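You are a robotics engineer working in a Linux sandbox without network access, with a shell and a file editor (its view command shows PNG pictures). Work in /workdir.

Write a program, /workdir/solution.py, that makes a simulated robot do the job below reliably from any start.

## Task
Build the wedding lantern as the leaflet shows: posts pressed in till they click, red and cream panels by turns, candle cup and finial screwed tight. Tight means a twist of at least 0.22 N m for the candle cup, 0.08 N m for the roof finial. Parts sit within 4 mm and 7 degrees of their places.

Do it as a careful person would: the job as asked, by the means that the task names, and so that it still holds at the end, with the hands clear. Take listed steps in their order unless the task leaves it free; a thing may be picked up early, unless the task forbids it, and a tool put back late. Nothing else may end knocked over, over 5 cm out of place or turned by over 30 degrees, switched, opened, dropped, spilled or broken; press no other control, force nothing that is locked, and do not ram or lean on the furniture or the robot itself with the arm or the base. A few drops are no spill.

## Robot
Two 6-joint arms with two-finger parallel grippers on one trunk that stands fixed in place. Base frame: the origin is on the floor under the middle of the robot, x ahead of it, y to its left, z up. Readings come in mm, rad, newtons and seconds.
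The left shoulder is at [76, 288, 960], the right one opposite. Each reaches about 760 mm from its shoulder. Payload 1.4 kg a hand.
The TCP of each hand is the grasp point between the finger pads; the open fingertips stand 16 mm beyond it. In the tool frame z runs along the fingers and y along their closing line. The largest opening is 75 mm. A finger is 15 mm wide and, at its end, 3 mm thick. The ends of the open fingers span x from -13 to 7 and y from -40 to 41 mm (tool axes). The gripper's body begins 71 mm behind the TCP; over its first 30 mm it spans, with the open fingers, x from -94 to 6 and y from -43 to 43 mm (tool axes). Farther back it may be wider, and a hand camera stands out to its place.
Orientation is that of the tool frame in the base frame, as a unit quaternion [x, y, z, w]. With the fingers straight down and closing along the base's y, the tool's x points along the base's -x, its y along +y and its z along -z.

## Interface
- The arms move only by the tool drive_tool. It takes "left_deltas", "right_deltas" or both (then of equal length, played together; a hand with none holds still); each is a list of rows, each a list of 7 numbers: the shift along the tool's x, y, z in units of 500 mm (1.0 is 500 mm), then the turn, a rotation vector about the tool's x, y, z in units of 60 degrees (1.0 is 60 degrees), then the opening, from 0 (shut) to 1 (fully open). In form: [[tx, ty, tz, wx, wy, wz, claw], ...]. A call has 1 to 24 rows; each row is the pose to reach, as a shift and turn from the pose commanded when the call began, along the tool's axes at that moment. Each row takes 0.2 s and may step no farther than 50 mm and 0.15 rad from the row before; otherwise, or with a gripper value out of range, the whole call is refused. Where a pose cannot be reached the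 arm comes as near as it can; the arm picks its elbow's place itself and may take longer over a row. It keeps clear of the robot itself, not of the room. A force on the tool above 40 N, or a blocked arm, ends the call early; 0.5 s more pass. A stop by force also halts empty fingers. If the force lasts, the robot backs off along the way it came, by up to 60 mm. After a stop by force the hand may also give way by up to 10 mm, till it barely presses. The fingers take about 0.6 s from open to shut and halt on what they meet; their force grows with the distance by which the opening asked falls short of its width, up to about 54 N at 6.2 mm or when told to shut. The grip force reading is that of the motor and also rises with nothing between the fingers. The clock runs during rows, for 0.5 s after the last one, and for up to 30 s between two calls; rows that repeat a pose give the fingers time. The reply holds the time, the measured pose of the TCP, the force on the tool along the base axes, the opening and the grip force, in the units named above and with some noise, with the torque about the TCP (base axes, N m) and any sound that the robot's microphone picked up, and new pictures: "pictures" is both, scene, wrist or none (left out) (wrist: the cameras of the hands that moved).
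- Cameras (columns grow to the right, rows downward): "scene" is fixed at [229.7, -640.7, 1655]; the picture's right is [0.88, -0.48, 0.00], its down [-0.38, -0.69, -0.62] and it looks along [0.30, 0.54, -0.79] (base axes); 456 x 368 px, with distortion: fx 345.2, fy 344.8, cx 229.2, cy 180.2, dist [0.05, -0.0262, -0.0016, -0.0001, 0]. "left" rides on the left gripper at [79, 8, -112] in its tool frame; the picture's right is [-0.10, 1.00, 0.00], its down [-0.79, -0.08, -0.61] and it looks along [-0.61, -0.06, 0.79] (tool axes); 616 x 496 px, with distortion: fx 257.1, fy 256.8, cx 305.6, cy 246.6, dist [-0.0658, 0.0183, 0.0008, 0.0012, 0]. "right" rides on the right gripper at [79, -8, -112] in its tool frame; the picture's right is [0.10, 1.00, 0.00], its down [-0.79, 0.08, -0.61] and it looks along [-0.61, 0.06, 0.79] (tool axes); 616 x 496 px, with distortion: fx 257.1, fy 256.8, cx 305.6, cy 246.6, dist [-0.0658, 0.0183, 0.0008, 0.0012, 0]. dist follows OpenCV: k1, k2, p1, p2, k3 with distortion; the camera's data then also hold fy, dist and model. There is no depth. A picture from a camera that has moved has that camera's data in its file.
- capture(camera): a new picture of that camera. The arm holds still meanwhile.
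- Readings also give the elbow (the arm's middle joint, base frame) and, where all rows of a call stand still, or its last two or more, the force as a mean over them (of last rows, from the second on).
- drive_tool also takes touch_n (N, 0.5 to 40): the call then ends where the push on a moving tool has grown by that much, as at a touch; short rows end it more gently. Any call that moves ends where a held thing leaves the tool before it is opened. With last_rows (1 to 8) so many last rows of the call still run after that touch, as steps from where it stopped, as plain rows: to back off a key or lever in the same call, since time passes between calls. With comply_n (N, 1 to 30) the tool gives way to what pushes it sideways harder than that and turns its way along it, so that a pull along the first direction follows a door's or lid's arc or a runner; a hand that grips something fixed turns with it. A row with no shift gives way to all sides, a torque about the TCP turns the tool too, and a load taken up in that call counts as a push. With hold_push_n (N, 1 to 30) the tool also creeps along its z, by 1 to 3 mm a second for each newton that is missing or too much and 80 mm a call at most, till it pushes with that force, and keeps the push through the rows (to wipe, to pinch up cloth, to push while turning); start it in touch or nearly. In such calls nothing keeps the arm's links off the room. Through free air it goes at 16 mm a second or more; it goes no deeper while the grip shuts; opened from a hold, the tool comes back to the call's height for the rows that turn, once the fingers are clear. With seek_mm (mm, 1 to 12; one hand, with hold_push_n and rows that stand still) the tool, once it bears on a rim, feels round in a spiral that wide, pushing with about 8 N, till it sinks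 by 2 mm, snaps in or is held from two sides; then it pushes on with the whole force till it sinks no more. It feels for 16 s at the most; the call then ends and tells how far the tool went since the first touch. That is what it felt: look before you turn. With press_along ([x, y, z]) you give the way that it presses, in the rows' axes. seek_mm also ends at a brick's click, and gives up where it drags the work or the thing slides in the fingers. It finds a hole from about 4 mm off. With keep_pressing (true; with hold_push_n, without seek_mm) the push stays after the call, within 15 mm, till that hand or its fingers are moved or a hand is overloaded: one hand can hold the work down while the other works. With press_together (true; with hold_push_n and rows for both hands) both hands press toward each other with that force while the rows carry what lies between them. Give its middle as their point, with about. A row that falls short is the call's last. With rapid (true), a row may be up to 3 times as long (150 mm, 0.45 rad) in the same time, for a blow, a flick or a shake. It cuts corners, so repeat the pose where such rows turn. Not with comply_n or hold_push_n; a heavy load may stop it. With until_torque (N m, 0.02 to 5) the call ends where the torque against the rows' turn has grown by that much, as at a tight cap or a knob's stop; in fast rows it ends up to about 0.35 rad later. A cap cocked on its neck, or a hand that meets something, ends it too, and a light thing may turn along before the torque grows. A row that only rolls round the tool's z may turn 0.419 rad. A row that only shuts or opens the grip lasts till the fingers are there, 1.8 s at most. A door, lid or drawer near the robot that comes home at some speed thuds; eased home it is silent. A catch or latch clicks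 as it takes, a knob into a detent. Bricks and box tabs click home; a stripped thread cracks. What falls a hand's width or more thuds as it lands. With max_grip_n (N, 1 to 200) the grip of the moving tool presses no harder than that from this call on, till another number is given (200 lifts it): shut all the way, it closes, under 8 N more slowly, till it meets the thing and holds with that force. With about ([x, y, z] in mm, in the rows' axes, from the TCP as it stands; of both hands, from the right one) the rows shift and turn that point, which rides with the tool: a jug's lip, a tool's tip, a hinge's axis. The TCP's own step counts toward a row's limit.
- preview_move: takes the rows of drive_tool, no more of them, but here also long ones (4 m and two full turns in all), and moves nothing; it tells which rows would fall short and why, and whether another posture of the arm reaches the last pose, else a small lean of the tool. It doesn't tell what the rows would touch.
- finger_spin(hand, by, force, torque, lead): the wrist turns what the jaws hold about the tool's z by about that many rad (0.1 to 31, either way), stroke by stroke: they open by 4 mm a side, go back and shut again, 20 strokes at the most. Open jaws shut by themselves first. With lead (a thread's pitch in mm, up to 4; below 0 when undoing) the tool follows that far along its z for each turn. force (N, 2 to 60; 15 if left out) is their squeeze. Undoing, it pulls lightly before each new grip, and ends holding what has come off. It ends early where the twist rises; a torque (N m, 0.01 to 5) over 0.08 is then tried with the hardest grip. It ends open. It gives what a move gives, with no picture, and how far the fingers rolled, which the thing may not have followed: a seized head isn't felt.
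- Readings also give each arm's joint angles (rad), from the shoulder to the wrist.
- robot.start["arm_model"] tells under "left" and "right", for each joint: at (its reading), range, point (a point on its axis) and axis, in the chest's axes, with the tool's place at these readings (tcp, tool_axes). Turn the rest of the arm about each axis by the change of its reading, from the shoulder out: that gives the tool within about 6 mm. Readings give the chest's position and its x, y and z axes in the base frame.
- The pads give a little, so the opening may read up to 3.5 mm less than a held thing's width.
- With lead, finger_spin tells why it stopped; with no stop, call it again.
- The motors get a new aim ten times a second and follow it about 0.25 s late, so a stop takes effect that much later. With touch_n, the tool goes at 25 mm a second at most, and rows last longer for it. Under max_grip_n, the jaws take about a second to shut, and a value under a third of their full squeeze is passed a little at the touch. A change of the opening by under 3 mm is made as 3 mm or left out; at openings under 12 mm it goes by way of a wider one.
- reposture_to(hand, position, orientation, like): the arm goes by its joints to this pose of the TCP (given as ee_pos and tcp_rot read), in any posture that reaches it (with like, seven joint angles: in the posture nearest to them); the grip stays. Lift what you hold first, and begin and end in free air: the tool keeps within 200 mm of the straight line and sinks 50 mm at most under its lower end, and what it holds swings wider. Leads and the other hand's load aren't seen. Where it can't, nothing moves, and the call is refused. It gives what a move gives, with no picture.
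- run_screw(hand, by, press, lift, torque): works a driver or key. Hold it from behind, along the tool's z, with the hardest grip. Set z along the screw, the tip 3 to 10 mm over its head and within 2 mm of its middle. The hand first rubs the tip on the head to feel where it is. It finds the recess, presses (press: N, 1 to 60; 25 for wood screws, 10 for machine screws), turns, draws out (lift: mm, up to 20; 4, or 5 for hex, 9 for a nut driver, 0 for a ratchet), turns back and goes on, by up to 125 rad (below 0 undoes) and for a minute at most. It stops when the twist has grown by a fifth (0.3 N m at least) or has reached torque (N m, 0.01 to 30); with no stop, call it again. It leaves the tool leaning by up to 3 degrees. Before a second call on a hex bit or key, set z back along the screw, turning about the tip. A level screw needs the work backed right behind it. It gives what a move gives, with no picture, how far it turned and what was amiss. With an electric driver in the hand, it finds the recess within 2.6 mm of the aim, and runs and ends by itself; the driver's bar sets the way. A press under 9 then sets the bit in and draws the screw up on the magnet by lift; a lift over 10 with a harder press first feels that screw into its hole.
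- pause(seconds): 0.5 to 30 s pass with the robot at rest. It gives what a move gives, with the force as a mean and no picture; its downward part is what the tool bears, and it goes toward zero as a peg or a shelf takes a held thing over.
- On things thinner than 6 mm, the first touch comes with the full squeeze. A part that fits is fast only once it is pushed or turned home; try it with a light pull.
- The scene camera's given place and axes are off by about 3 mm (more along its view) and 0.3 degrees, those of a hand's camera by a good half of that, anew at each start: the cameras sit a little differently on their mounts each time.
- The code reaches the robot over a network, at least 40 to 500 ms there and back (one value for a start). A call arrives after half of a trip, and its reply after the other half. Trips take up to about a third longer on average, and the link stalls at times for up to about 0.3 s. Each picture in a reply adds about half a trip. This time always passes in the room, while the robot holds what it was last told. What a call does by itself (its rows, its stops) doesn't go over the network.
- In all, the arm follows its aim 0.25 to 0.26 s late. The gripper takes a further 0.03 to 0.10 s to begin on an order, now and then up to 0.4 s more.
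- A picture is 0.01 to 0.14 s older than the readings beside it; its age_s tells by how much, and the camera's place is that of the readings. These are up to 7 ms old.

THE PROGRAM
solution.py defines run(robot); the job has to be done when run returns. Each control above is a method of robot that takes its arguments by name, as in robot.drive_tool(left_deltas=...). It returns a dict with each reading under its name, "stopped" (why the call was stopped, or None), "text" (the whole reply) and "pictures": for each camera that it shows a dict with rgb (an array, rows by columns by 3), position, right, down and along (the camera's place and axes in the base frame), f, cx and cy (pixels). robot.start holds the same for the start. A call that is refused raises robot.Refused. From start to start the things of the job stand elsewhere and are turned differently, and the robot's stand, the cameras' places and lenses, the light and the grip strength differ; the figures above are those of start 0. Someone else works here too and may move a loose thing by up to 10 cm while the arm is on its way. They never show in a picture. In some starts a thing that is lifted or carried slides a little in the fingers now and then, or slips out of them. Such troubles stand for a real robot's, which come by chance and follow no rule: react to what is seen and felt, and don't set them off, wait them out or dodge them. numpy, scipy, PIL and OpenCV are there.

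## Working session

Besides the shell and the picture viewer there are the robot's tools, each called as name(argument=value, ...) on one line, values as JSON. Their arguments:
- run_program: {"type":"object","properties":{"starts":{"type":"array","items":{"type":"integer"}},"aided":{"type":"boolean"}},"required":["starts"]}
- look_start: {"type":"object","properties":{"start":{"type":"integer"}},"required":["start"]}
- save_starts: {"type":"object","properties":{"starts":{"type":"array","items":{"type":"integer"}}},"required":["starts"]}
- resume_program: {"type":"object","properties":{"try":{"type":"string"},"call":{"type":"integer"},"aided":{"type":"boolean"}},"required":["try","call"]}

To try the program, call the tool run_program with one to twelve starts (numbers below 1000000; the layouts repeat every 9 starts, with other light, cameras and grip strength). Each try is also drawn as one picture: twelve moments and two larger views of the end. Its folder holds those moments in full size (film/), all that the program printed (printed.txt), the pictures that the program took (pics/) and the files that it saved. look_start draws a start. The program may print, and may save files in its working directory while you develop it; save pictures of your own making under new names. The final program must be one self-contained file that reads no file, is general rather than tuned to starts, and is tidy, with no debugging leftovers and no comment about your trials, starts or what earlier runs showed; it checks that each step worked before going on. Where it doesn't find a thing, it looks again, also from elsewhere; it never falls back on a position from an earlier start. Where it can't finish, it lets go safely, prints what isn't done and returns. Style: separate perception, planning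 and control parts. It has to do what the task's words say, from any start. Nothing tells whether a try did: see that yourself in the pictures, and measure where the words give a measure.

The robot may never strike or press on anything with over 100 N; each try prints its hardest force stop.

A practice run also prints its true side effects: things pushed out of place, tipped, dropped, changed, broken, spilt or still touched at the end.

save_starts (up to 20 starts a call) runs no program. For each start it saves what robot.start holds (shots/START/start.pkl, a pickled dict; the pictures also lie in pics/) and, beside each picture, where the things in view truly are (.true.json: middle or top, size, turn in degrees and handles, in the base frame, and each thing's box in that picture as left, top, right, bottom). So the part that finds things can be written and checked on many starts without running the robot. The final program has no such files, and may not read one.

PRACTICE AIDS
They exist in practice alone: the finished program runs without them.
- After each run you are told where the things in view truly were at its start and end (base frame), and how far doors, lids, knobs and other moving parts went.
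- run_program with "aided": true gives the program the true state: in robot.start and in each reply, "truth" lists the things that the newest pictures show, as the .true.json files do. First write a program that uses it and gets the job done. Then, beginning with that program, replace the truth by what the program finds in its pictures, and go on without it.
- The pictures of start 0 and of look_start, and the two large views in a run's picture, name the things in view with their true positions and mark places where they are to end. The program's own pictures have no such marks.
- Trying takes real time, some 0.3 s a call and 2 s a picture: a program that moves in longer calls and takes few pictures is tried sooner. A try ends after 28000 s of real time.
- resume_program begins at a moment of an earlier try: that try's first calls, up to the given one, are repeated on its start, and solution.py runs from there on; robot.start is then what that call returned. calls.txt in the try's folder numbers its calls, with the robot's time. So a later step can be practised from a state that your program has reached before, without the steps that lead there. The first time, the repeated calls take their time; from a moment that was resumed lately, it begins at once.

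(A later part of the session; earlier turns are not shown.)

```bash
cd /workdir; sed -n 1,140p src/d_vision.py
```

```text
# ======================================================================================
# Perception: pictures
# ======================================================================================

# Brightness, red over green and green over blue, as logarithms against the table's colour:
# their means, then their spreads.
COLOURS = {
    "table": ((-0.08, 0.0, 0.0), (0.22, 0.04, 0.04)),
    "grey": ((-0.85, 0.17, 0.14), (0.25, 0.045, 0.045)),
    "dark wood": ((-0.90, 0.44, 0.18), (0.32, 0.085, 0.06)),
    "light wood": ((-0.25, 0.36, 0.45), (0.30, 0.06, 0.08)),
    "brass": ((-0.45, 0.42, 1.05), (0.40, 0.11, 0.25)),
    "red": ((-0.70, 1.00, 0.24), (0.35, 0.20, 0.14)),
    "white": ((-0.10, 0.23, 0.27), (0.25, 0.05, 0.05)),
}
PANEL_PROUD = 4.0       # a panel that shows higher than this is not in its slot


class View:
    """A picture with the belief about the camera that took it."""

    def __init__(self, world, name, picture):
        self.world, self.name, self.camera = world, name, world.cameras[name]
        self.rgb = np.asarray(picture["rgb"], np.float32)
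        self.focal = np.array([picture["f"], picture.get("fy", picture["f"])])
        self.centre = np.array([picture["cx"], picture["cy"]])
        self.distortion = np.array(picture.get("dist", np.zeros(5)), float)
        self.smooth = cv2.GaussianBlur(self.rgb, (0, 0), 0.7)
        self.linear = cv2.GaussianBlur((self.rgb / 255) ** 2.2, (0, 0), 0.7)

    def pixels(self, points):
        """Where points of the room fall in the picture; far outside it if behind the camera."""
        local = apply(inverse(self.camera.pose), points)
        depth = np.maximum(local[..., 2], 1e-3)
        x, y = np.clip(local[..., 0] / depth, -3, 3), np.clip(local[..., 1] / depth, -3, 3)
        k1, k2, p1, p2, _ = self.distortion
        square = np.minimum(x * x + y * y, 3)
        gain = 1 + k1 * square + k2 * square ** 2
        bent = np.stack([x * gain + 2 * p1 * x * y + p2 * (square + 2 * x * x),
                         y * gain + p1 * (square + 2 * y * y) + 2 * p2 * x * y], -1)
        return np.where(local[..., 2:] > 20, bent * self.focal + self.centre, -1e3)

    def inside(self, pixels, border=5):
        return ((pixels > border) & (pixels < np.array(self.rgb.shape[1::-1]) - 1 - border)).all(-1)

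    def scale(self, place):
        """Pixels per millimetre at a place."""
        return self.focal[0] / np.linalg.norm(place - self.camera.place)

    def unhidden(self, points, owner=None, ignored=()):
        """Which points lie in the picture and behind neither the robot nor a known part."""
        eye, seen = self.camera.place, self.inside(self.pixels(points))
        screens = [(thing.shape, thing.pose, (-0.15, 0.3) if thing is owner else (0.7, 2.5))
                   for thing in self.world.things if (thing.found or thing is owner) and thing not in ignored]
        for side, arm in self.world.arms.items():
            own = side == self.name
            screens += [(shape, where, (1.0 if own else 4.0, 2.5)) for shape, where in arm.bodies()[:1 if own else None]]
        for shape, where, slack in screens:
            if seen.any():
                back = inverse(where)
                seen[seen] = ~shape.hides(apply(back, eye), apply(back, points[seen]), *slack)
        return seen

    def edge_maps(self):
        """For twelve directions, how clear an edge with that normal each pixel shows."""
        blurred = cv2.GaussianBlur(self.smooth, (0, 0), 0.8)
        gx, gy = cv2.Sobel(blurred, -1, 1, 0, scale=1 / 8), cv2.Sobel(blurred, -1, 0, 1, scale=1 / 8)
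        xx, xy, yy = (gx * gx).sum(2), (gx * gy).sum(2), (gy * gy).sum(2)
        maps = []
        for angle in np.arange(12) * np.pi / 12:
            cos, sin = np.float32(np.cos(angle)), np.float32(np.sin(angle))
            along = np.maximum(xx * cos * cos + 2 * xy * cos * sin + yy * sin * sin, 0)
            clear = np.maximum(np.sqrt(along) - 1.5 * np.sqrt(np.maximum(xx + yy - along, 0)), 0)
            maps.append(cv2.GaussianBlur(clear / (clear + 4), (0, 0), 1.0))
        return np.pad(np.array(maps)[:, 1:-1, 1:-1], ((0, 0), (1, 1), (1, 1)), constant_values=0.15)

    def support(self, pixels, bins):
        """How many clear edges of these directions the picture has, for each set of pixels."""
        _, height, width = self.edge_maps.shape
        column = np.clip(pixels[..., 0] + 0.5, 0, width - 1).astype(np.int32)
        row = np.clip(pixels[..., 1] + 0.5, 0, height - 1).astype(np.int32)
        return self.edge_maps.ravel()[(bins * height + row) * width + column].sum(-1)

    def tones(self):
        """Each pixel's colour against that of the table, which is the commonest blue in view."""
        red, green, blue = np.moveaxis(np.log(self.smooth + 6), 2, 0)
        tones = np.stack([(red + green + blue) / 3, red - green, green - blue], -1)
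        bluish = tones[(tones[..., 1] < -0.1) & (tones[..., 2] < -0.1) & (tones[..., 0] > 3.8)]
        return tones - (np.median(bluish, axis=0) if len(bluish) > 500 else np.array([4.95, -0.24, -0.22]))

    def colour_maps(self):
        """For each colour, how well each pixel shows it, from 0 to 1."""
        return {name: 1 / (1 + ((((self.tones - mean) / size) ** 2).sum(-1) / 8) ** 2)
                for name, (mean, size) in COLOURS.items()}

    def colour_at(self, colour, points):
        pixels = self.pixels(points)
        inside = self.inside(pixels, 0)
        column, row = np.moveaxis(np.where(inside[..., None], np.round(pixels), 0).astype(int), -1, 0)
        return np.where(inside, self.colour_maps[colour][row, column], 0.3)

    def edges_near(self, pixels, normals, dark, reach):
        """The offsets and strengths of the three clearest edges across each of these pixels."""
        steps = np.arange(-reach - 1, reach + 1.01, 0.5)
        tangents = np.c_[-normals[:, 1], normals[:, 0]]
        grid = ((pixels + np.multiply.outer([-1, 0, 1], tangents))[:, :, None]
                + steps[:, None] * normals[:, None]).astype(np.float32).reshape(-1, len(steps), 2)

        def slopes(image):
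            profile = cv2.remap(image, grid, None, cv2.INTER_CUBIC, borderMode=cv2.BORDER_REPLICATE)
            profile = profile.reshape(3, len(pixels), len(steps), 3).mean(0)
            return profile[:, 2:] - profile[:, :-2]

        slope = slopes(self.smooth)
        contrast, light = np.linalg.norm(slope, axis=2), np.linalg.norm(slopes(self.linear), axis=2)
        before, at, after = light[:, :-2], light[:, 1:-1], light[:, 2:]
        peaks = (at >= after) & (at > before) & (dark[:, None] * slope.sum(2)[:, 1:-1] <= 0)
        strengths = peaks * contrast[:, 1:-1]
        offsets = steps[2:-2] + 0.25 * (before - after) / np.minimum(before - 2 * at + after, -1e-9)
        best = np.argsort(-strengths, axis=1)[:, :3]
        return np.take_along_axis(offsets * peaks, best, 1), np.take_along_axis(strengths, best, 1)


class Outline:
    """The visible edge points of a thing in a view, and the picture's edges near them."""

    def __init__(self, view, thing):
        self.view, self.thing = view, thing
        rows = thing.shape.outline(apply(inverse(thing.pose), view.camera.place))
        rows = rows[view.unhidden(apply(thing.pose, rows[:, :3]), thing)]
        self.points, self.ways, self.dark, self.faint = rows[:, :3], rows[:, 3:6], rows[:, 6], rows[:, 7] > 0
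        self.aim()

    def __len__(self):
        return len(self.points)

    def project(self, change=np.eye(4)):
```

```bash
cd /workdir; cat src/e_planning.py
```

```text
# ======================================================================================
# Planning
# ======================================================================================

RISE = 28.0             # how far over a grip the open fingers come and go


class Stuck(Exception):
    """A step can't be done as things stand."""


def grip_pose(place, heading, pitch):
    return hand_pose(place, heading, pitch) @ level(*-PAD)


def round_grips(height, period=0.0, pitches=range(5, 80, 5)):
    """Grips on an upright cylinder as (penalty, tool poses that the thing's symmetry makes alike)."""
    step = period or 10 * DEG
    return [(pitch / 40, [grip_pose(Z * height, first + heading, pitch * DEG)
                          for heading in np.arange(0, 2 * np.pi - 1e-6, step)])
            for pitch in pitches for first in np.arange(0, step - 1e-6, 10 * DEG)]


def panel_grips():
    groups = []
    for pitch, ahead, depth in itertools.product(range(-30, 50, 5), (0, 5, 10), (8, 14)):
        grip = grip_pose((0, ahead, PANEL_TOP - depth), np.pi / 2, pitch * DEG)
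        groups.append((abs(pitch - 15) / 60 + ahead / 30 + (14 - depth) / 30, [grip, level(yaw=np.pi) @ grip]))
    return groups


def crown_grips():
    groups = []
    for pitch, way in itertools.product(range(10, 70, 5), (-1, 1)):
        grip = grip_pose((52, 0, 11), way * np.pi / 2, pitch * DEG)
        groups.append((pitch / 40, [level(yaw=(index + 0.5) * np.pi / 3) @ grip for index in range(6)]))
    return groups


def eaves_grips():
    """Grips from above and below on the roof's edge, with the lower fingertip just off the table."""
    return [(0.0, [level(yaw=(index + 0.5) * np.pi / 3) @ hand_pose((-59.5, 0, 14), 0, 65 * DEG) @ level(z=-16, yaw=roll)])
            for index in range(6) for roll in (-np.pi / 2, np.pi / 2)]


def alike(shape, where):
    """The poses that the symmetry of a shape makes the same."""
    return [where @ level(yaw=yaw) for yaw in np.arange(0, 2 * np.pi - 1e-6, shape.period or 10 * DEG)]


def nearest_alike(shape, yaw, keyed=True):
    """The turn nearest to a given one at which a shape looks as it does unturned; any turn if it isn't keyed."""
    return yaw - wrap(yaw, shape.period) if shape.period and keyed else yaw


def nearest_seat(thing, goal):
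    """The pose just like a goal that is nearest to the thing's present turn."""
    return goal @ level(yaw=nearest_alike(thing.shape, yaw_of(inverse(goal) @ thing.pose)))


def tool_for(thing, goal):
    """The tool pose that brings a held thing to a goal."""
    return nearest_seat(thing, goal) @ inverse(thing.mean)


def stand(side, azimuth, out, up, pitch):
    """A tool pose that faces away from the shoulder; the angles are given in degrees."""
    place = SHOULDER[side] * [1, 1, 0] + turn(Z * azimuth * DEG) @ [out, 0, up]
    return hand_pose(place, azimuth * DEG, pitch * DEG)


def rest_pose(side):
    return stand(side, -10 * MIRROR[side], 300, 1000, 10)


OUTLOOKS = [(side, stand(side, *where)) for side, *where in (
    ("left", -25, 400, 1000, 15), ("right", 25, 400, 1000, 15), ("right", 30, 470, 940, 25), ("left", -35, 470, 940, 25),
    ("left", 5, 430, 980, 20), ("right", -10, 430, 980, 20), ("right", 45, 400, 960, 10), ("left", -50, 400, 960, 10))]


@dataclasses.dataclass
class Handling:
    """How a part is held and put in."""

    grips: list
    width: float                # of the part between the pads
    depth: float                # how far over its seat it first meets the lantern
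    play: np.ndarray            # how exactly it lies in its seat
    keyed: bool = True          # whether its seat sets its turn
    rolls: bool = False         # whether it is held by a round hub
    sideways: bool = False      # whether the fingers come from the side, not from above
    lift: float = 20.0          # how far it is raised straight out of where it waits
    slack: float = 0.8          # how near it has to be lined up
    rest: float = 2.0           # how far over its seat it may come to rest before it is pressed or screwed
    squeeze: float = 200.0
    spare: float = 16.0         # how much wider than the part the fingers open
    outside: float = 0.0        # how far outside its seat it is brought first
    watched: bool = False       # whether it takes the other hand's camera to see it go in
    loose: float = 1.0          # how far over its seat it surely still turns freely
    torque: float = 0.0         # to which it is tightened, in N m

    @property
    def opening(self):
        return self.width + self.spare

    @property
    def height(self):
        """Where the pads hold it."""
        return apply(self.grips[0][1][0], PAD)[2]

    def mouth(self, seat):
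        """Points round where the part goes in."""
        return apply(seat, ring(7, self.depth + 1, 8))

    def retreat(self, tool):
        """From a grip to where the open fingers are clear of the part."""
        return RISE * (-unit(tool[:3, 2] * [1, 1, 0]) + 0.2 * Z if self.sideways else Z)

    def approach(self, seat):
        """From the seat to where the part is brought first."""
        return Z * (self.depth + 10) + seat[:3, 0] * self.outside


DECK = Handling(round_grips(DECK_TOP + 11, np.pi / 3), 32.4, STUD_TOP - FOOT_TOP, spread(0.2, 1, 0.4, 0.3),
                keyed=False, rolls=True, slack=1.0, rest=3, spare=20)
CUP = Handling(round_grips(21), 40, 8, spread(0.7, 0, 0.4, 0.7), rest=6.5, torque=0.33)
CANDLE = Handling(round_grips(29), 31, CUP_TOP - CUP_FLOOR, spread(0.3, 0, 0.4, 0.4), slack=0.6, rest=3, squeeze=20)
POST = Handling(round_grips(96), 12.8, POST_FOOT, spread(0.2, 0, 0.15, 0.3), lift=22, rest=9.7, spare=18)
PANEL = Handling(panel_grips(), 5, SLOT_DEPTH, np.array([0.2 * DEG, 1.0 * DEG, 0.4 * DEG, 0.2, 0.4, 0.2]),
                 lift=30, slack=0.5, rest=3.5, outside=18, watched=True)
CROWN = Handling(crown_grips(), 24.2, POST_TOP - POST_SHOULDER, spread(0.2, 0.5, 0.5, 0.5), rest=3)
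ROOF = Handling(round_grips(48, np.pi / 3, range(5, 90, 5)), 26, CROWN_TOP - ROOF_SEAT, spread(0.3, 1.5, 1, 0.5),
                rolls=True, rest=3, spare=20, watched=True)
EAVES = Handling(eaves_grips(), 10, 0, np.zeros(6), squeeze=8, spare=10, sideways=True)
FINIAL = Handling(round_grips(11.5), 24, ROOF_STUD_TOP - ROOF_HUB_TOP, spread(0.7, 0, 0.4, 0.7),
                  slack=0.6, rest=7.5, loose=2.5, torque=0.17)


class Room:
    """What one arm, with all it carries, has to keep clear of."""

    def __init__(self, world, side, ignored=(), with_other_arm=True):
        self.arm, self.eye = world.arms[side], world.cameras[side].mean[:3, 3]
        carried = world.load_of(self.arm)
        self.load = [(thing.shape, inverse(self.arm.pose) @ thing.pose) for thing in carried if thing not in ignored]
        self.obstacles = []
        for thing in world.known():
            if thing not in carried and thing not in ignored:
                self.add(thing.shape, thing.pose)
        for other in world.arms.values():
            for shape, where in other.bodies() if with_other_arm and other is not self.arm else ():
                self.add(shape, where, 15.0)

    def add(self, shape, where, berth=0.0):
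        self.obstacles.append((shape, inverse(where), apply(where, shape.cloud), apply(where, shape.middle), berth))

    def gap(self, bodies, limit):
        """The least distance of these bodies from the obstacles and the table, up to a limit."""
        least = limit
        for shape, where in bodies:
            middle, cloud, back = apply(where, shape.middle), apply(where, shape.cloud), inverse(where)
            least = min(least, cloud[:, 2].min() - TABLE_Z)
            for other, other_back, other_cloud, other_middle, berth in self.obstacles:
                if math.dist(middle, other_middle) < shape.radius + other.radius + least + berth and least > -5:
                    least = min(other.distance(apply(other_back, cloud), least + berth),
                                shape.distance(apply(back, other_cloud), least + berth)) - berth
        return least

    def clearance(self, angles, width, limit=20.0, loaded=True):
        bodies = self.arm.bodies(angles, width)
        load = [(shape, bodies[0][1] @ held) for shape, held in self.load if loaded]
        return min(self.gap(bodies[:1] + load, limit), self.gap(bodies[1:], limit + 6) - 6)

    def strain(self, tool, *moves):
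        """How awkward a tool pose, and those that these moves lead to from it, are for the joints."""
        postures = [self.arm.angles_for(shifted(tool, move)) for move in (np.zeros(3), *moves)]
        margin = min(map(joint_margin, postures))
        if margin < 0.05:
            return np.inf
        elbow, (*_, swing, roll) = min(angles[2] for angles in postures), postures[0]
        return 6 * max(0.3 - margin, 0) + 2 * max(1.05 - elbow, 0) + 0.15 * roll ** 2 + 0.3 * (swing - np.pi / 2) ** 2

    def screened(self, tool, points):
        """The share of these points that the hand's camera can't see from a tool pose."""
        hidden = np.zeros(len(points), bool)
        for shape, back, *_ in self.obstacles:
            hidden |= shape.hides(apply(back @ tool, self.eye), apply(back, points), 2.0, 12.0)
        return hidden.mean()

    def best_pose(self, tools, how, seat=None):
        """The easiest of these tool poses for taking a part, or for putting it into a seat in plain view, as (cost, pose)."""
        best, approach, width = (np.inf, None), Z * RISE if seat is None else how.approach(seat), how.opening
        for cost, index in sorted((self.strain(tool, approach, Z * RISE), index) for index, tool in enumerate(tools)):
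            if cost >= best[0]:
                break
            raised = shifted(tools[index], Z * approach[2] / 2)
            gap = min(self.clearance(self.arm.angles_for(tool), width, 8.0, loaded=False) 
                      for tool in (tools[index], *([] if how.sideways else [raised]), shifted(tools[index], how.retreat(tools[index]))))
            cost += (8 - gap) ** 2 / 40
            if seat is not None:
                cost += 2 * self.screened(raised, how.mouth(seat))
            if gap > 1 and cost < best[0]:
                best = cost, tools[index]
        return best

    def plain_view(self, tool, points):
        """A free pose near a tool pose at which these points, which ride on the tool, show against the table."""
        best = np.inf, tool
        for away, heading in [(0, 0), *itertools.product((20, 40, 60, 85), np.arange(12) * np.pi / 6)]:
            moved = shifted(tool, turn(Z * heading) @ X * away)
            eye, angles = apply(moved, self.eye), self.arm.angles_for(moved)
            rays = apply(moved, points) - eye
            cost = away + 200 * self.screened(moved, eye + rays * (TABLE_Z - eye[2]) / np.minimum(rays[:, 2:], -1))
            if cost < best[0] and joint_margin(angles) > 0.08 and self.clearance(angles, self.arm.width) > 9:
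                best = cost, moved
        return best[1]

    def route(self, goal, width):
        """A free way to a posture, as a list of joint angles with straight lines between them."""
        ends = [self.arm.angles, goal]
        if joint_margin(ends[1]) < 0:
            raise Stuck("a place is out of reach")
        if self.shortest_way(ends, width, 12.0):
            return ends
        nodes = ends + self.via_points([self.arm.pose, self.arm.bodies(goal)[0][1]])
        for berth in (12.0, 7.0, 3.5):
            way = self.shortest_way(nodes, width, berth)
            if way:
                return way
        raise Stuck("there is no free way for the arm")

    def shortest_way(self, nodes, width, berth):
        """A way from the first node to the second that keeps a berth, or less of it near its ends."""
        end_gaps = np.array([self.clearance(angles, width, berth) for angles in nodes[:2]])
        end_gaps = np.minimum(0.7 * end_gaps, end_gaps - 0.7)
        places = np.array([tool_pose(self.arm.side, angles)[:3, 3] for angles in nodes])
        turns = np.linalg.norm(np.array(nodes)[:, None] - nodes, axis=2)
        lengths = np.linalg.norm(places[:, None] - places, axis=2) + 100 * turns + 30

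        def is_free(first, second):
            count = int(lengths[first, second] / 14) + 2
            for share in sorted(np.linspace(0, 1, count), key=lambda share: abs(share - 0.5)):
                angles = nodes[first] + share * (nodes[second] - nodes[first])
                away = np.linalg.norm(tool_pose(self.arm.side, angles)[:3, 3] - places[:2], axis=1)
                if self.clearance(angles, width, berth + 1) < min(berth, (end_gaps + away * berth / 90).min()):
                    return False
            return True

        checked = set()
        while True:
            distances, before = dijkstra(lengths, indices=0, return_predecessors=True)
            if np.isinf(distances[1]):
                return None
            way = [1]
            while way[0] != 0:
                way.insert(0, before[way[0]])
            for leg in zip(way, way[1:]):
                if leg not in checked and not is_free(*leg):
                    lengths[leg] = lengths[leg[::-1]] = np.inf
                    break
                checked.add(leg)
            else:
                return [nodes[index] for index in way]

    def via_points(self, tools):
        """Postures above and short of these tool poses, pitched up as far as the reach asks."""
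        nodes = []
        for tool, up, back in itertools.product(tools, (0, 30, 70, 120, 170), (0, 50, 120)):
            inward = -turn(Z * bearing(self.arm.side, tool[:3, 3])) @ X
            for pitch in np.arange(0, 60, 8) * DEG if up or back else ():
                lifted = pose(turn(np.cross(Z, inward) * pitch) @ tool[:3, :3], tool[:3, 3] + Z * up + inward * back)
                angles = self.arm.angles_for(lifted)
                if joint_margin(angles) > 0.06:
                    nodes += [angles] if self.clearance(angles, self.arm.width) > 6 else []
                    break
        return nodes


def plan_transfer(world, thing, how, goal, sides=SIDES):
    """The arm and the grip, in the thing's frame, that best take it to a pose or one just like it."""
    best = np.inf, None, None
    for side in sides:
        room = Room(world, side, world.load_of(thing), with_other_arm=False)
        for penalty, group in sorted(how.grips, key=lambda grip: grip[0]):
            if penalty >= best[0]:
                break
            cost = penalty + room.best_pose([goal @ grip for grip in group], how, goal)[0]
            if cost < best[0]:
                taking, tool = room.best_pose([thing.pose @ grip for grip in group], how)
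                if cost + taking < best[0]:
                    best = cost + taking, side, inverse(thing.pose) @ tool
    return best[1:]


def plan_watch(world, side, thing, goal):
    """A free tool pose from which a hand's camera sees the other hand put a thing in, from the side."""
    room, worker = Room(world, side), thing.parent
    for shape, where in worker.bodies(worker.angles_for(goal @ inverse(thing.mean))):
        room.add(shape, where, 15.0)
    points = np.vstack([apply(where, thing.shape.cloud[::5]) for where in (goal, thing.pose)])
    middle, other_way = points.mean(0), unit((thing.place - world.cameras[worker.side].place)[:2])
    sight, best = turn(-Y * 17 * DEG) @ Z, (np.inf, None)
    for turned, pitch, away in itertools.product(range(-80, 81, 20), (15, 30, 45, 60), (230, 280, 330)):
        heading = bearing(side, middle) + turned * DEG
        tool = hand_pose((0, 0, 0), heading, pitch * DEG)
        tool[:3, 3] = middle - apply(tool, room.eye + away * sight)
        cost = room.strain(tool) + away / 200 + 1.5 * (other_way @ [np.cos(heading), np.sin(heading)]) ** 2
        if cost < best[0]:
            cost += 4 * room.screened(tool, points)
        if cost < best[0] and room.clearance(room.arm.angles_for(tool), room.arm.width, 25) > 20:
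            best = cost, tool
    return best[1]


def plan_stroke(world, thing, how):
    """The arm, the first and last heading and the pitch of the best clockwise stroke round a screwed part."""
    best, place = (-4, None), thing.place + Z * how.height
    for side, pitch in itertools.product(SIDES, np.arange(10, 65, 5) * DEG):
        room, run = Room(world, side, [thing], with_other_arm=False), []
        for heading in bearing(side, place) + np.arange(55, -56, -5) * DEG:
            angles = room.arm.angles_for(grip_pose(place, heading, pitch))
            if joint_margin(angles) < 0.12 or room.clearance(angles, how.opening, 8.0) < 4:
                run = []
                continue
            run = run + [(heading, min(angles[2] / Arm.STRETCHED, 1) ** 2)]
            score = sum(ease for _, ease in run) - pitch / (8 * DEG)
            if score > best[0] and room.best_pose([grip_pose(place, run[len(run) // 2][0], pitch)], how)[0] < np.inf:
                best = score, side, run[0][0], heading, pitch
    if best[1] is None:
        raise Stuck(f"there is no room to turn the {thing.name}")
    return best[1:]


def gaps(places, things):
    """How far places on the table are from the nearest of these things, as seen from above."""
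    result = np.full(len(places), 500.0)
    for thing in things:
        edges = ConvexHull(apply(thing.pose, thing.shape.cloud)[:, :2]).equations
        result = np.minimum(result, (places[:, :2] @ edges[:, :2].T + edges[:, 2]).max(1))
    return result


def lack(amount, wanted):
    return np.maximum(wanted - amount, 0) ** 2


def plan_site(world, table):
    """Where the lantern has to stand for the right hand to reach all its slots, and the left its top."""
    places = table.places
    costs = (lack(-world.arms["right"].reach(places), -468) / 80
             + lack(-world.arms["left"].reach(places), -590) / 1500 + lack(table.margin(places), 78) / 40
             + lack(gaps(places, [world.rack]), 125) / 300 + np.linalg.norm(places - world.foot.place, axis=1) / 150)
    return places[costs.argmin()]


def corner_yaw(site):
    """The deck's turn at which a corner points at the right shoulder."""
    return bearing("right", site)


def distance_from_way(places, start, end):
    along = np.clip((places - start) @ (end - start) / max(math.dist(start, end) ** 2, 1), 0, 1)
    return np.linalg.norm(places - start - np.multiply.outer(along, end - start), axis=-1)


def in_the_way(thing, start, site):
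    """Whether a thing stands too near the lantern's way to its site."""
    size = thing.shape.radius
    return distance_from_way(thing.place, start, site) < size + 75 or math.dist(thing.place, site) < max(size + 100, 160)


def plan_spots(world, table, thing, site):
    """Free places on the table, the best first, where a thing can wait for the left arm."""
    places, size = table.places, thing.shape.radius
    others = [other for other in world.known() if other is not thing and other.parent is None]
    costs = (world.arms["left"].reach(places) / 100 + np.linalg.norm(places - thing.place, axis=1) / 300
             + lack(table.margin(places), size + 45) / 60 + lack(gaps(places, others), size + 50) / 200
             + lack(gaps(places, [world.rack]), size + 110) / 1000
             + lack(np.linalg.norm(places - site, axis=1), size + 150) / 400
             + lack(distance_from_way(places, world.foot.place, site), size + 100) / 20)
    for other in (world.crown, world.roof):
        if other in others:
            costs += lack(distance_from_way(places, SHOULDER["left"] * [1, 1, 0] + Z * TABLE_Z, other.place), size + 90) / 1500
    spots = []
    while len(spots) < 8:
        spots.append(places[costs.argmin()])
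        costs[np.linalg.norm(places - spots[-1], axis=1) < 40] = np.inf
    return spots
```

```bash
cd /workdir; cat src/f_control.py
```

```text
# ======================================================================================
# Control
# ======================================================================================

class Halted(Stuck):
    """The robot ended a move early."""


class Hand:
    """Moves one arm to true poses."""

    def __init__(self, robot, world, side):
        self.robot, self.world, self.side, self.arm = robot, world, side, world.arms[side]
        self.aim = self.arm.reading         # the pose last commanded, in the readings' terms
        self.trim = np.eye(4)               # how far the command has to lie beyond the wanted reading
        self.aim_is_sure = False
        self.opening, self.squeeze = self.arm.width, 200.0
        self.reply, self.said = robot.start, ""

    def call(self, control, **arguments):
        self.reply = control(**arguments)
        self.said += self.reply["text"]
        self.world.read(self.reply)
        return self.reply

    def drive(self, aims, openings=None, **options):
        """Plays commanded poses as rows, with the present opening of the fingers or one for each."""
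        rows, claws = [], []
        for aim, opening in zip(aims, openings or itertools.repeat(self.opening)):
            last = rows[-1] if rows else self.aim
            step = inverse(last) @ aim
            count = int(max(np.linalg.norm(step[:3, 3]) / 45, np.linalg.norm(turn_vector(step)) / 0.14)) + 1
            rows += [between(last, aim, (index + 1) / count) for index in range(count)]
            claws += [float(np.clip(opening / FULL_OPENING, 0, 1))] * count
        for first in range(0, len(rows), 24):
            steps = [inverse(self.aim) @ row for row in rows[first:first + 24]]
            deltas = [[*map(float, step[:3, 3] / 500), *map(float, turn_vector(step) / (60 * DEG)), claw]
                      for step, claw in zip(steps, claws[first:])]
            self.call(self.robot.drive_tool, **{f"{self.side}_deltas": deltas}, **options)
            self.aim = rows[first:first + 24][-1]
            if self.reply["stopped"] or "out of reach" in self.reply["text"]:
                self.aim, self.trim, self.aim_is_sure = self.arm.reading, np.eye(4), False
                raise Halted(self.reply["stopped"] or "the arm fell short")

    def regain_aim(self):
        """Commands the present pose outright, since rows only add to a command that a stop has changed."""
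        if not self.aim_is_sure:
            self.aim, self.trim, self.aim_is_sure = self.arm.reading, np.eye(4), True
            self.call(self.robot.reposture_to, hand=self.side, position=self.aim[:3, 3].tolist(),
                      orientation=Rotation.from_matrix(self.aim[:3, :3]).as_quat().tolist(),
                      like=list(self.reply[f"{self.side}_joint angles"]))

    def reading_for(self, target):
        angles = self.arm.angles_for(target)
        if joint_margin(angles) < -0.02:
            raise Stuck("a place is out of reach")
        return tool_pose(self.side, angles)

    def slide(self, target, step=12.0, **options):
        """Goes straight to a true pose."""
        goal = self.reading_for(target) @ self.trim
        way = inverse(self.aim) @ goal
        count = int(max(np.linalg.norm(way[:3, 3]), 250 * np.linalg.norm(turn_vector(way))) / step) + 1
        self.drive([between(self.aim, goal, (index + 1) / count) for index in range(count)], **options)

    def travel(self, target, step=30.0, opening=None):
        """Goes to a true pose round all that is in the way; the fingers change their opening in free air."""
        self.regain_aim()
        room = Room(self.world, self.side)
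        if opening is not None and abs(opening - self.opening) > 3:
            widths = np.linspace(self.opening, opening, 4)
            if any(room.clearance(self.arm.angles, width) < 6 for width in widths):
                for angles in room.via_points([self.arm.pose]):
                    if all(room.clearance(angles, width) > 10 for width in widths):
                        self.follow(room.route(angles, self.arm.width), step)
                        break
            self.set_opening(opening)
        self.follow(room.route(self.arm.angles_for(target), self.arm.width), step)
        self.learn_lag()

    def follow(self, way, step):
        """Plays a list of joint angles, easing in and out of each leg."""
        self.trim, aims = np.eye(4), []
        for start, end in zip(way, way[1:]):
            leg = inverse(tool_pose(self.side, start)) @ tool_pose(self.side, end)
            length = max(np.linalg.norm(leg[:3, 3]), 250 * np.linalg.norm(turn_vector(leg)))
            shares = np.linspace(0, np.pi, int(1.4 * length / step) + 3)[1:]
            aims += [tool_pose(self.side, start + (end - start) * (1 - np.cos(share)) / 2) for share in shares]
        self.drive(aims)

    def leant(self, target, point):
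        """The target, leant a little about a point on the tool if that spares the first joint a move."""
        wrist, pivot = apply(target, -TCP_FROM_WRIST), apply(target, point)
        across = turn(Z * bearing(self.side, wrist)) @ Y
        lever = wrist - pivot
        angle = (apply(self.arm.pose, -TCP_FROM_WRIST) - wrist) @ across / np.linalg.norm(np.cross(lever, across))
        if abs(angle) > 0.9 * DEG:
            return target
        return level(*pivot) @ pose(turn(unit(np.cross(lever, across)) * angle)) @ level(*-pivot) @ target

    def learn_lag(self):
        """Averages how far the tool rests off its command; it hunts round that place."""
        self.trim = between(self.trim, inverse(self.arm.reading) @ self.aim, 0.3)

    def miss(self, target, point):
        """How far the command would have to move a point on the tool to reach a true pose; height counts less."""
        aim = self.reading_for(target) @ self.trim
        turned = np.linalg.norm(turn_vector(inverse(aim) @ self.aim))
        return max(np.linalg.norm((apply(aim, point) - apply(self.aim, point)) * [1, 1, 0.3]), turned / DEG * 0.7)

    def settle(self, target, point=np.zeros(3)):
        """Makes a small, exact move in free air."""
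        self.slide(self.leant(target, point), 4)
        self.learn_lag()

    def press(self, target, force, point):
        """Goes to a true pose while it pushes down at a point of the room with a growing force, and lets up."""
        start, end = self.aim, self.reading_for(target) @ self.trim
        shares = np.linspace(0, 1, int(force / 4) + 3)
        loads = [pushing(self.side, between(start, end, share), -Z * force * share, point) for share in shares]
        try:
            self.drive(loads[1:] + loads[-1:] * 2)
            self.drive([pushing(self.side, end, -Z * force * share, point) for share in shares[-2::-1]])
        except Halted:
            self.drive([end])

    def haul(self, target, force):
        """Slides a thing that the fingers hold to a true pose, pulling and lifting with a force."""
        start = self.arm.pose
        way = (target - start)[:3, 3]
        readings = [self.reading_for(between(start, target, share))
                    for share in np.linspace(0, 1, int(np.linalg.norm(way) / 6) + 4)]
        self.drive([pushing(self.side, reading, force * (unit(way) + Z), reading[:3, 3]) for reading in readings])
        self.drive([between(self.aim, readings[-1], share) for share in (0.5, 1)])
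        self.trim = np.eye(4)

    def sweep(self, targets):
        """Goes through a row of true poses that lie close together."""
        self.drive([self.reading_for(target) @ self.trim for target in targets])

    def stroke(self, targets):
        """Shuts the open fingers, sweeps through true poses, opens them and comes back."""
        aims = [self.aim] + [self.reading_for(target) @ self.trim for target in targets]
        self.drive(aims + aims[-1:] + aims[::-1], [0] * (len(aims) + 1) + [self.opening] * len(aims), max_grip_n=200)

    def wind(self, targets, torque):
        """Turns something clockwise pose by pose, and tells whether it came to resist with a torque."""
        for target in targets:
            self.sweep([target])
            print("      twist %.2f" % self.twist(), self.reply[f"{self.side}_moment"], self.force())
            if self.twist() > torque + 0.08:
                return True
        return False

    def twist(self):
        """The torque about the upright with which the hand turns something clockwise."""
        lag = turn_vector(self.arm.reading @ inverse(self.aim))[2]
        return (0.8 * STIFFNESS[5] * lag + self.reply[f"{self.side}_moment"][2]) / 2

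    def set_opening(self, opening, squeeze=200.0):
        self.opening, self.squeeze = opening, squeeze
        self.drive([self.aim], max_grip_n=squeeze)
        return self.arm.width

    def load(self):
        """The thing that the fingers are believed to hold, if any."""
        return next((thing for thing in self.world.things if thing.parent is self.arm), None)

    def force(self):
        return np.array(self.reply[f"{self.side}_wrist_force"])

    def view(self, camera=None):
        """A new picture of this hand's camera or of the scene, with the arm at rest."""
        self.drive([self.aim], pictures="scene" if camera else "wrist")
        return View(self.world, camera or self.side, self.reply["pictures"][camera or self.side])

    def look(self, *first):
        """Which things a new picture shows where they are believed to be."""
        return observe(self.view(), first)
```

```bash
cd /workdir; cat src/g_job.py
```

```text
# ======================================================================================
# The job
# ======================================================================================

class Builder:
    """Carries out the leaflet's steps, each of which is checked and, if need be, tried again."""

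    ATTEMPTS = 7

    def __init__(self, robot):
        self.robot, self.world = robot, World(robot.start)
        self.hands = {side: Hand(robot, self.world, side) for side in SIDES}
        self.failures = 0                   # of the present step
        self.watcher = None                 # the idle hand, while its camera watches the other one
        self.table = Table(View(self.world, "scene", robot.start["pictures"]["scene"]))

    def steps(self):
        world, step = self.world, functools.partial
        cup, finial = (world.cup, CUP, world.deck, level(z=HUB_TOP)), (world.finial, FINIAL, world.roof, level(z=ROOF_HUB_TOP))
        return [("finding the parts", self.survey),
                ("the deck", self.put_deck),
                ("the candle cup", step(self.screw_on, *cup)),
                ("the candle", step(self.install, world.candle, CANDLE, world.cup, level(z=CUP_FLOOR))),
                ("bringing the lantern within reach", self.draw_near),
                ("checking that the candle cup is tight", step(self.screw_on, *cup)),
                *[(post.name, step(self.put_post, post)) for post in world.posts],
                *[(panel.name, step(self.put_panel, panel)) for panel in world.panels],
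                ("the crown", step(self.install, world.crown, CROWN, world.deck, level(z=CROWN_SEAT))),
                ("the roof", self.put_roof),
                ("the finial", step(self.screw_on, *finial))]

    def build(self):
        steps = self.steps()
        while steps and self.attempt(*steps[0]):
            steps.pop(0)
        self.let_go()
        print("Not done: " + ", ".join(name for name, _ in steps) if steps else "The lantern is built.")

    def attempt(self, name, action):
        for self.failures in range(self.ATTEMPTS):
            try:
                self.take_stock()
                action()
                return True
            except (Stuck, self.robot.Refused) as trouble:
                print(f"{name}: {trouble}")
        return False

    def take_stock(self):
        """Notes what has left the fingers."""
        for hand in self.hands.values():
            thing = hand.load()
            if thing and hand.set_opening(0, hand.squeeze) < 1.5:
                thing.attach(None)
                self.world.lose(thing)

    def let_go(self):
        """Puts down what the hands still hold, and takes them away."""
        for hand in self.hands.values():
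            with contextlib.suppress(Stuck, self.robot.Refused):
                hand.travel(rest_pose(hand.side))

    # Finding things

    def outlooks(self, near=None):
        """Views of the table from one place after another, those nearest to a place first."""
        stands = list(OUTLOOKS)
        if near is not None:
            stands.sort(key=lambda stand: math.dist(stand[1][:3, 3], near))
        for side, tool in stands:
            hand = self.hands[side]
            self.make_way(hand)
            hand.travel(tool)
            yield hand.view()

    def survey(self):
        world = self.world
        view = View(world, "scene", self.robot.start["pictures"]["scene"])
        for thing in world.loose:
            if not thing.found and thing.shape.radius > 50:
                detect(view, thing)
        for count, view in enumerate(self.outlooks(), 1):
            observe(view)
            if all([thing.found or detect(view, thing) for thing in world.loose]) and count >= 3:
                return
        raise Stuck("not found: " + ", ".join(thing.name for thing in world.loose if not thing.found))

    def find(self, thing):
        """Searches for a thing that isn't where it was."""
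        last = thing.place
        for view in self.outlooks(last):
            observe(view)
            if detect(view, thing, last, (160, 160)) or detect(view, thing):
                return
        raise Stuck(f"the {thing.name} isn't found")

    # Moving things

    def other(self, hand):
        return self.hands[SIDES[hand.side == "left"]]

    def views(self, hand):
        return [eye.view() for eye in (hand, self.watcher) if eye]

    def look(self, hand, *first):
        """The things that new pictures show where they are believed to be."""
        return {thing for view in self.views(hand) for thing, seen in observe(view, first).items() if seen}

    def make_way(self, hand):
        other, self.watcher = self.other(hand), None
        if math.dist(other.arm.place, rest_pose(other.side)[:3, 3]) > 40:
            other.travel(rest_pose(other.side))

    def reach_for(self, hand, thing, grip, how):
        """Brings the open fingers round a thing."""
        self.make_way(hand)
        away = how.retreat(thing.pose @ grip)
        hand.travel(shifted(thing.pose @ grip, away), opening=how.opening)
        thing.root.loosen(spread(0, 0.5 * bool(thing.root.shape.period), 1.0, 0))
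        view = hand.view()
        if observe(view, [thing])[thing] is False:
            last = thing.root.place
            if thing.parent is None:
                self.world.lose(thing)
                detect(view, thing, last, (130, 130))
            raise Stuck(f"the {thing.name} isn't where it was")
        hand.learn_lag()
        if how.sideways:
            hand.settle(shifted(thing.pose @ grip, away * [0.7, 0.7, 0]))
        hand.slide(shifted(thing.pose @ grip, away / 9), 8)
        hand.look(thing)
        hand.learn_lag()
        hand.settle(thing.pose @ grip)

    def pick(self, thing, how, goal, sides=SIDES):
        """Takes a thing in a grip that suits its goal, unless a hand has it, and tells which hand."""
        for hand in self.hands.values():
            if hand.load() is thing:
                return hand
        if not thing.found:
            self.find(thing)
        side, grip = plan_transfer(self.world, thing, how, goal, sides)
        if side is None:
            raise Stuck(f"no grip reaches the {thing.name}")
        hand = self.hands[side]
        self.reach_for(hand, thing, grip, how)
        width = hand.set_opening(0, how.squeeze)
        if not -4.5 < width - how.width < 3:
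            hand.set_opening(how.opening)
            hand.slide(shifted(hand.arm.pose, Z * RISE), 8)
            raise Stuck(f"the fingers missed the {thing.name}")
        take_hold(hand.arm, thing, grip, how.rolls)
        hand.slide(shifted(hand.arm.pose, Z * how.lift), 6)
        return hand

    def tool_over(self, hand, thing, how, seat):
        """The best tool pose for holding a thing well over its seat."""
        tools = [goal @ inverse(thing.mean) for goal in alike(thing.shape, seat)]
        tool = Room(self.world, hand.side, [thing]).best_pose(tools, how, seat)[1]
        if tool is None:
            raise Stuck(f"the place of the {thing.name} is out of reach")
        return shifted(tool, how.approach(seat))

    def carry(self, hand, thing, how, seat):
        """Brings the held thing over its seat, and sees on the way how it now lies in the fingers."""
        tool = self.tool_over(hand, thing, how, seat)
        if thing.shape.thin.any():
            end = thing.shape.cloud[thing.shape.cloud[:, 2] < 15]
            margins = np.vstack([apply(thing.mean, end[::4] + aside) for aside in ring(8, 0, 4)])
            tool = Room(self.world, hand.side).plain_view(tool, margins)
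        hand.travel(tool, 22)
        if (how.watched or self.failures) and not self.watcher:
            stand = plan_watch(self.world, self.other(hand).side, thing, nearest_seat(thing, seat))
            if stand is not None:
                self.other(hand).travel(stand)
                self.watcher = self.other(hand)
        views = self.views(hand)
        for view in views:
            observe(view, skipped=[thing])
        if not follow_slip(views, thing):
            raise Stuck(f"the {thing.name} doesn't show in the fingers")
        print("     held", rel(thing.mean), hand.arm.width)
        tool = self.tool_over(hand, thing, how, seat)
        if math.dist(tool[:3, 3], hand.arm.place) > 8:
            hand.travel(tool, 15)

    def line_up(self, hand, thing, base, target, slack):
        """Holds a thing at a pose in the base's frame, by picture after picture."""
        for count in range(10):
            allow_for_slip(thing, 0.05 if thing.shape.thin.any() else 0.5)
            if self.look(hand, base, thing).isdisjoint(self.world.load_of(base.root)):
                raise Stuck(f"the {base.name} isn't where it was")
            hand.learn_lag()
            tool, tip = tool_for(thing, base.pose @ target), thing.mean[:3, 3]
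            miss = hand.miss(hand.leant(tool, tip), tip)
            print("     miss %.2f" % miss, rel(inverse(base.pose @ target) @ thing.pose), "slack %.2f" % (hand.arm.mean[25] / DEG))
            if miss < slack * max(1, count / 4):
                return
            hand.settle(tool, tip)
        raise Stuck(f"the {thing.name} doesn't line up")

    def offset_in_contact(self, hand, thing, base, seat):
        """The pose of a held thing against its seat while it may bear on something."""
        with self.world.belief.on_trial():
            hand.arm.allow_for_contact()
            allow_for_slip(thing, 1.5)
            self.look(hand, base, thing)
            offset = inverse(base.pose @ seat) @ thing.pose
        print("     offset", rel(offset), hand.force())
        return offset

    def lower(self, hand, thing, goal):
        hand.slide(hand.leant(tool_for(thing, goal), thing.mean[:3, 3]), 2.5)

    def insert(self, hand, thing, how, base, seat):
        """Lets a held thing into its seat, and tells its pose against the seat."""
        hover = seat @ level(z=how.depth + 4)
        approach = [shifted(hover, seat[:3, 0] * how.outside * share + Z * 2) for share in (1, 0.5) if how.outside]
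        try:
            for count, target in enumerate(approach + [hover]):
                if count:
                    hand.settle(tool_for(thing, base.pose @ target), thing.mean[:3, 3])
                self.line_up(hand, thing, base, target, how.slack if target is hover else 1.5)
            stages = [(how.depth - 5, how.depth - 2)] if how.depth > how.rest + 5 else []
            for height, allowed in stages + [(how.rest - 4.5, how.rest)]:
                self.lower(hand, thing, base.pose @ seat @ level(z=height))
                offset = self.offset_in_contact(hand, thing, base, seat)
                if offset[2, 3] > allowed:
                    raise Stuck(f"the {thing.name} doesn't go in")
            return offset
        except Stuck:
            hand.trim = np.eye(4)
            hand.slide(shifted(hand.arm.pose, Z * max((base.pose @ hover)[2, 3] + 4 - thing.place[2], 0)), 3)
            hand.slide(shifted(hand.arm.pose, (base.pose @ seat)[:3, 0] * how.outside), 4)
            raise

    def bring(self, thing, how, base, seat, sides=SIDES):
        """Takes a thing into its seat; tells the hand that still holds it, and its pose against the seat."""
        hand = self.pick(thing, how, base.pose @ seat, sides)
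        self.carry(hand, thing, how, base.pose @ seat)
        hand.said = ""
        return hand, self.insert(hand, thing, how, base, seat)

    def release(self, hand, thing, how, base, where):
        thing.put(base, where, how.play)
        base.root.loosen(spread(0, 0.2, 0.3, 0))
        hand.set_opening(how.opening)
        hand.slide(shifted(hand.arm.pose, Z * RISE), 8)
        views = self.views(hand)
        for view in views:
            observe(view, [base], skipped=[thing])
        if how is PANEL:
            height = follow_lean(views, thing)
            print("     placed", height, rel(inverse(where) @ thing.mean))
            if height > PANEL_PROUD:
                thing.loosen(spread(1, 2, 2, 1))
                raise Stuck(f"the {thing.name} stands proud")
        elif [track(view, [thing])[thing] for view in views].count(False) == len(views):
            print("   ?? missed after release")

    def install(self, thing, how, base, seat, sides=SIDES):
        hand, offset = self.bring(thing, how, base, seat, sides)
        self.release(hand, thing, how, base, seat @ level(yaw=nearest_alike(thing.shape, yaw_of(offset), how.keyed)))

    def set_aside(self, thing, how, site):
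        """Puts a thing down on a free spot, near the arm that will need it."""
        spots = (level(*spot) for spot in plan_spots(self.world, self.table, thing, site))
        spot = next((spot for spot in spots if plan_transfer(self.world, thing, how, spot)[0]), None)
        if spot is None:
            raise Stuck(f"there is no free spot for the {thing.name}")
        hand = self.pick(thing, how, spot)
        self.carry(hand, thing, how, spot)
        hand.settle(tool_for(thing, spot @ level(z=6)), thing.mean[:3, 3])
        hand.slide(tool_for(thing, spot @ level(z=-3)), 3)
        thing.put(None, level(*thing.place[:2], TABLE_Z, yaw_of(thing.pose)), spread(0.1, 2, 2, 0.2))
        hand.set_opening(how.opening)
        hand.slide(shifted(hand.arm.pose, Z * RISE), 8)
        hand.look(thing)

    # The leaflet's steps

    def put_deck(self):
        world = self.world
        yaw = corner_yaw(plan_site(world, self.table)) - yaw_of(world.foot.pose)
        self.install(world.deck, DECK, world.foot, level(z=FOOT_TOP, yaw=yaw))

    def draw_near(self):
        """Slides the lantern by its cup to where the arms reach all of it."""
        world = self.world
        site = plan_site(world, self.table)
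        for _ in range(3):
            if math.dist(site, world.foot.place) < 9 and abs(wrap(corner_yaw(site) - yaw_of(world.deck.pose), np.pi / 3)) < 7 * DEG:
                break
            for thing, how in ((world.finial, FINIAL), (world.roof, ROOF), (world.crown, CROWN)):
                if in_the_way(thing, world.foot.place, site):
                    self.set_aside(thing, how, site)
            yaw = yaw_of(world.deck.pose)
            move = level(*site, yaw + wrap(corner_yaw(site) - yaw, np.pi / 3)) @ inverse(level(*world.foot.place, yaw))
            self.drag(world.cup, CUP, move)

    def drag(self, handle, how, move):
        """Slides a thing over the table by one of its parts."""
        side, grip = plan_transfer(self.world, handle, how, move @ handle.pose)
        if side is None:
            raise Stuck(f"no grip reaches the {handle.name}")
        hand, thing = self.hands[side], handle.root
        self.reach_for(hand, handle, grip, how)
        print("   drag width", hand.set_opening(0, how.squeeze))
        in_hand = inverse(hand.arm.pose) @ thing.pose
        try:
            hand.haul(move @ hand.arm.pose, 6.0 * (thing is self.world.foot))
        finally:
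            end = hand.arm.pose @ in_hand
            thing.put(None, level(*end[:2, 3], TABLE_Z, yaw_of(end)), spread(0.1, 3, 5, 0.3))
            hand.set_opening(how.opening)
        hand.slide(shifted(hand.arm.pose, how.retreat(hand.arm.pose)), 8)
        hand.look(*self.world.load_of(thing))

    def put_roof(self):
        roof, arm = self.world.roof, self.world.arms["left"]
        if roof.parent is None and roof.found and arm.reach(roof.place) > 700:
            self.drag(roof, EAVES, level(*turn(Z * bearing("left", roof.place)) @ X * (675 - arm.reach(roof.place))))
        self.install(roof, ROOF, self.world.crown, level(z=ROOF_SEAT))

    def put_post(self, post):
        """Presses a post into the farthest free hole till it clicks."""
        deck = self.world.deck
        taken = [other.place for other in self.world.posts if other.parent is deck and other is not post]
        holes = [hole for hole in map(hole_pose, range(6)) if all(math.dist((deck.pose @ hole)[:3, 3], place) > 20 for place in taken)]
        hole = max(holes, key=lambda hole: self.world.arms["right"].reach((deck.pose @ hole)[:3, 3]))
        hand, _ = self.bring(post, POST, deck, hole, ["right"])
        for force in (8, 15, 21, 25, 28):
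            if "snap" not in hand.said:
                hand.press(hand.leant(tool_for(post, deck.pose @ hole), post.mean[:3, 3]), force, post.place)
        if "snap" not in hand.said:
            hand.slide(tool_for(post, deck.pose @ hole @ level(z=POST.depth + 8)), 3)
            raise Stuck(f"the {post.name} doesn't click")
        self.release(hand, post, POST, deck, hole)

    def put_panel(self, panel):
        self.install(panel, PANEL, self.world.deck, slot_pose(PANEL_SLOTS[self.world.panels.index(panel)]), ["right"])

    def screw_on(self, thing, how, base, seat):
        """Sets a part on its thread, unless it is there, and turns it stroke by stroke till it is tight."""
        if thing.parent is not base:
            hand, offset = self.bring(thing, how, base, seat)
            axis = (base.pose @ seat)[:3, 3]
            with contextlib.suppress(Stuck):
                hand.sweep([level(*axis, -angle) @ level(*-axis) @ shifted(hand.arm.pose, -Z) for angle in np.arange(5, 35, 5) * DEG])
            self.release(hand, thing, how, base, seat @ level(z=offset[2, 3]))
        side, first, last, pitch = plan_stroke(self.world, thing, how)
        hand, middle = self.hands[side], (first + last) / 2
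        print("   stroke", side, round((first - last) / DEG), round(pitch / DEG))

        def grips(start, end, step=7.9 * DEG, sunk=0.0):
            headings = np.linspace(start, end, int(np.ceil(abs(end - start) / step)) + 1)
            return [grip_pose(thing.place + Z * (how.height - sunk), heading, pitch) for heading in headings]

        self.reach_for(hand, thing, inverse(thing.pose) @ grips(middle, middle)[0], how)
        hand.sweep(grips(middle, first))
        heights, tight = [], False
        while not tight:
            heights.append((inverse(seat) @ thing.mean)[2, 3])
            print("   height %.2f" % heights[-1], rel(base.pose))
            if len(heights) > 9 and heights[-9] - heights[-1] < 0.5:
                thing.attach(None)
                raise Stuck(f"the thread of the {thing.name} doesn't catch")
            if heights[-1] > how.loose:
                for _ in range(1 + (heights[-1] > how.loose + 1)):
                    hand.stroke(grips(first, last, sunk=1.0)[1:])
            else:
                hand.set_opening(0)
                tight = hand.wind(grips(first, last, 5 * DEG, 1.0)[1:], how.torque)
                hand.set_opening(how.opening)
                hand.sweep(grips(last, first) * (not tight))
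            if not tight:
                thing.loosen(spread(0.1, 0, 0.1, 0.4))
                base.root.loosen(spread(0, 1, 0.3, 0))
                hand.look(base, thing)
                hand.learn_lag()
                hand.settle(grips(first, first)[0])
        thing.put(base, seat, spread(0.2, 0, 0.2, 0.2))
        base.root.loosen(spread(0, 3, 1, 0))
        hand.slide(grips(middle, middle)[0], 30)
        hand.slide(shifted(hand.arm.pose, Z * RISE), 8)
        hand.look(base, thing)


def run(robot):
    Builder(robot).build()
```

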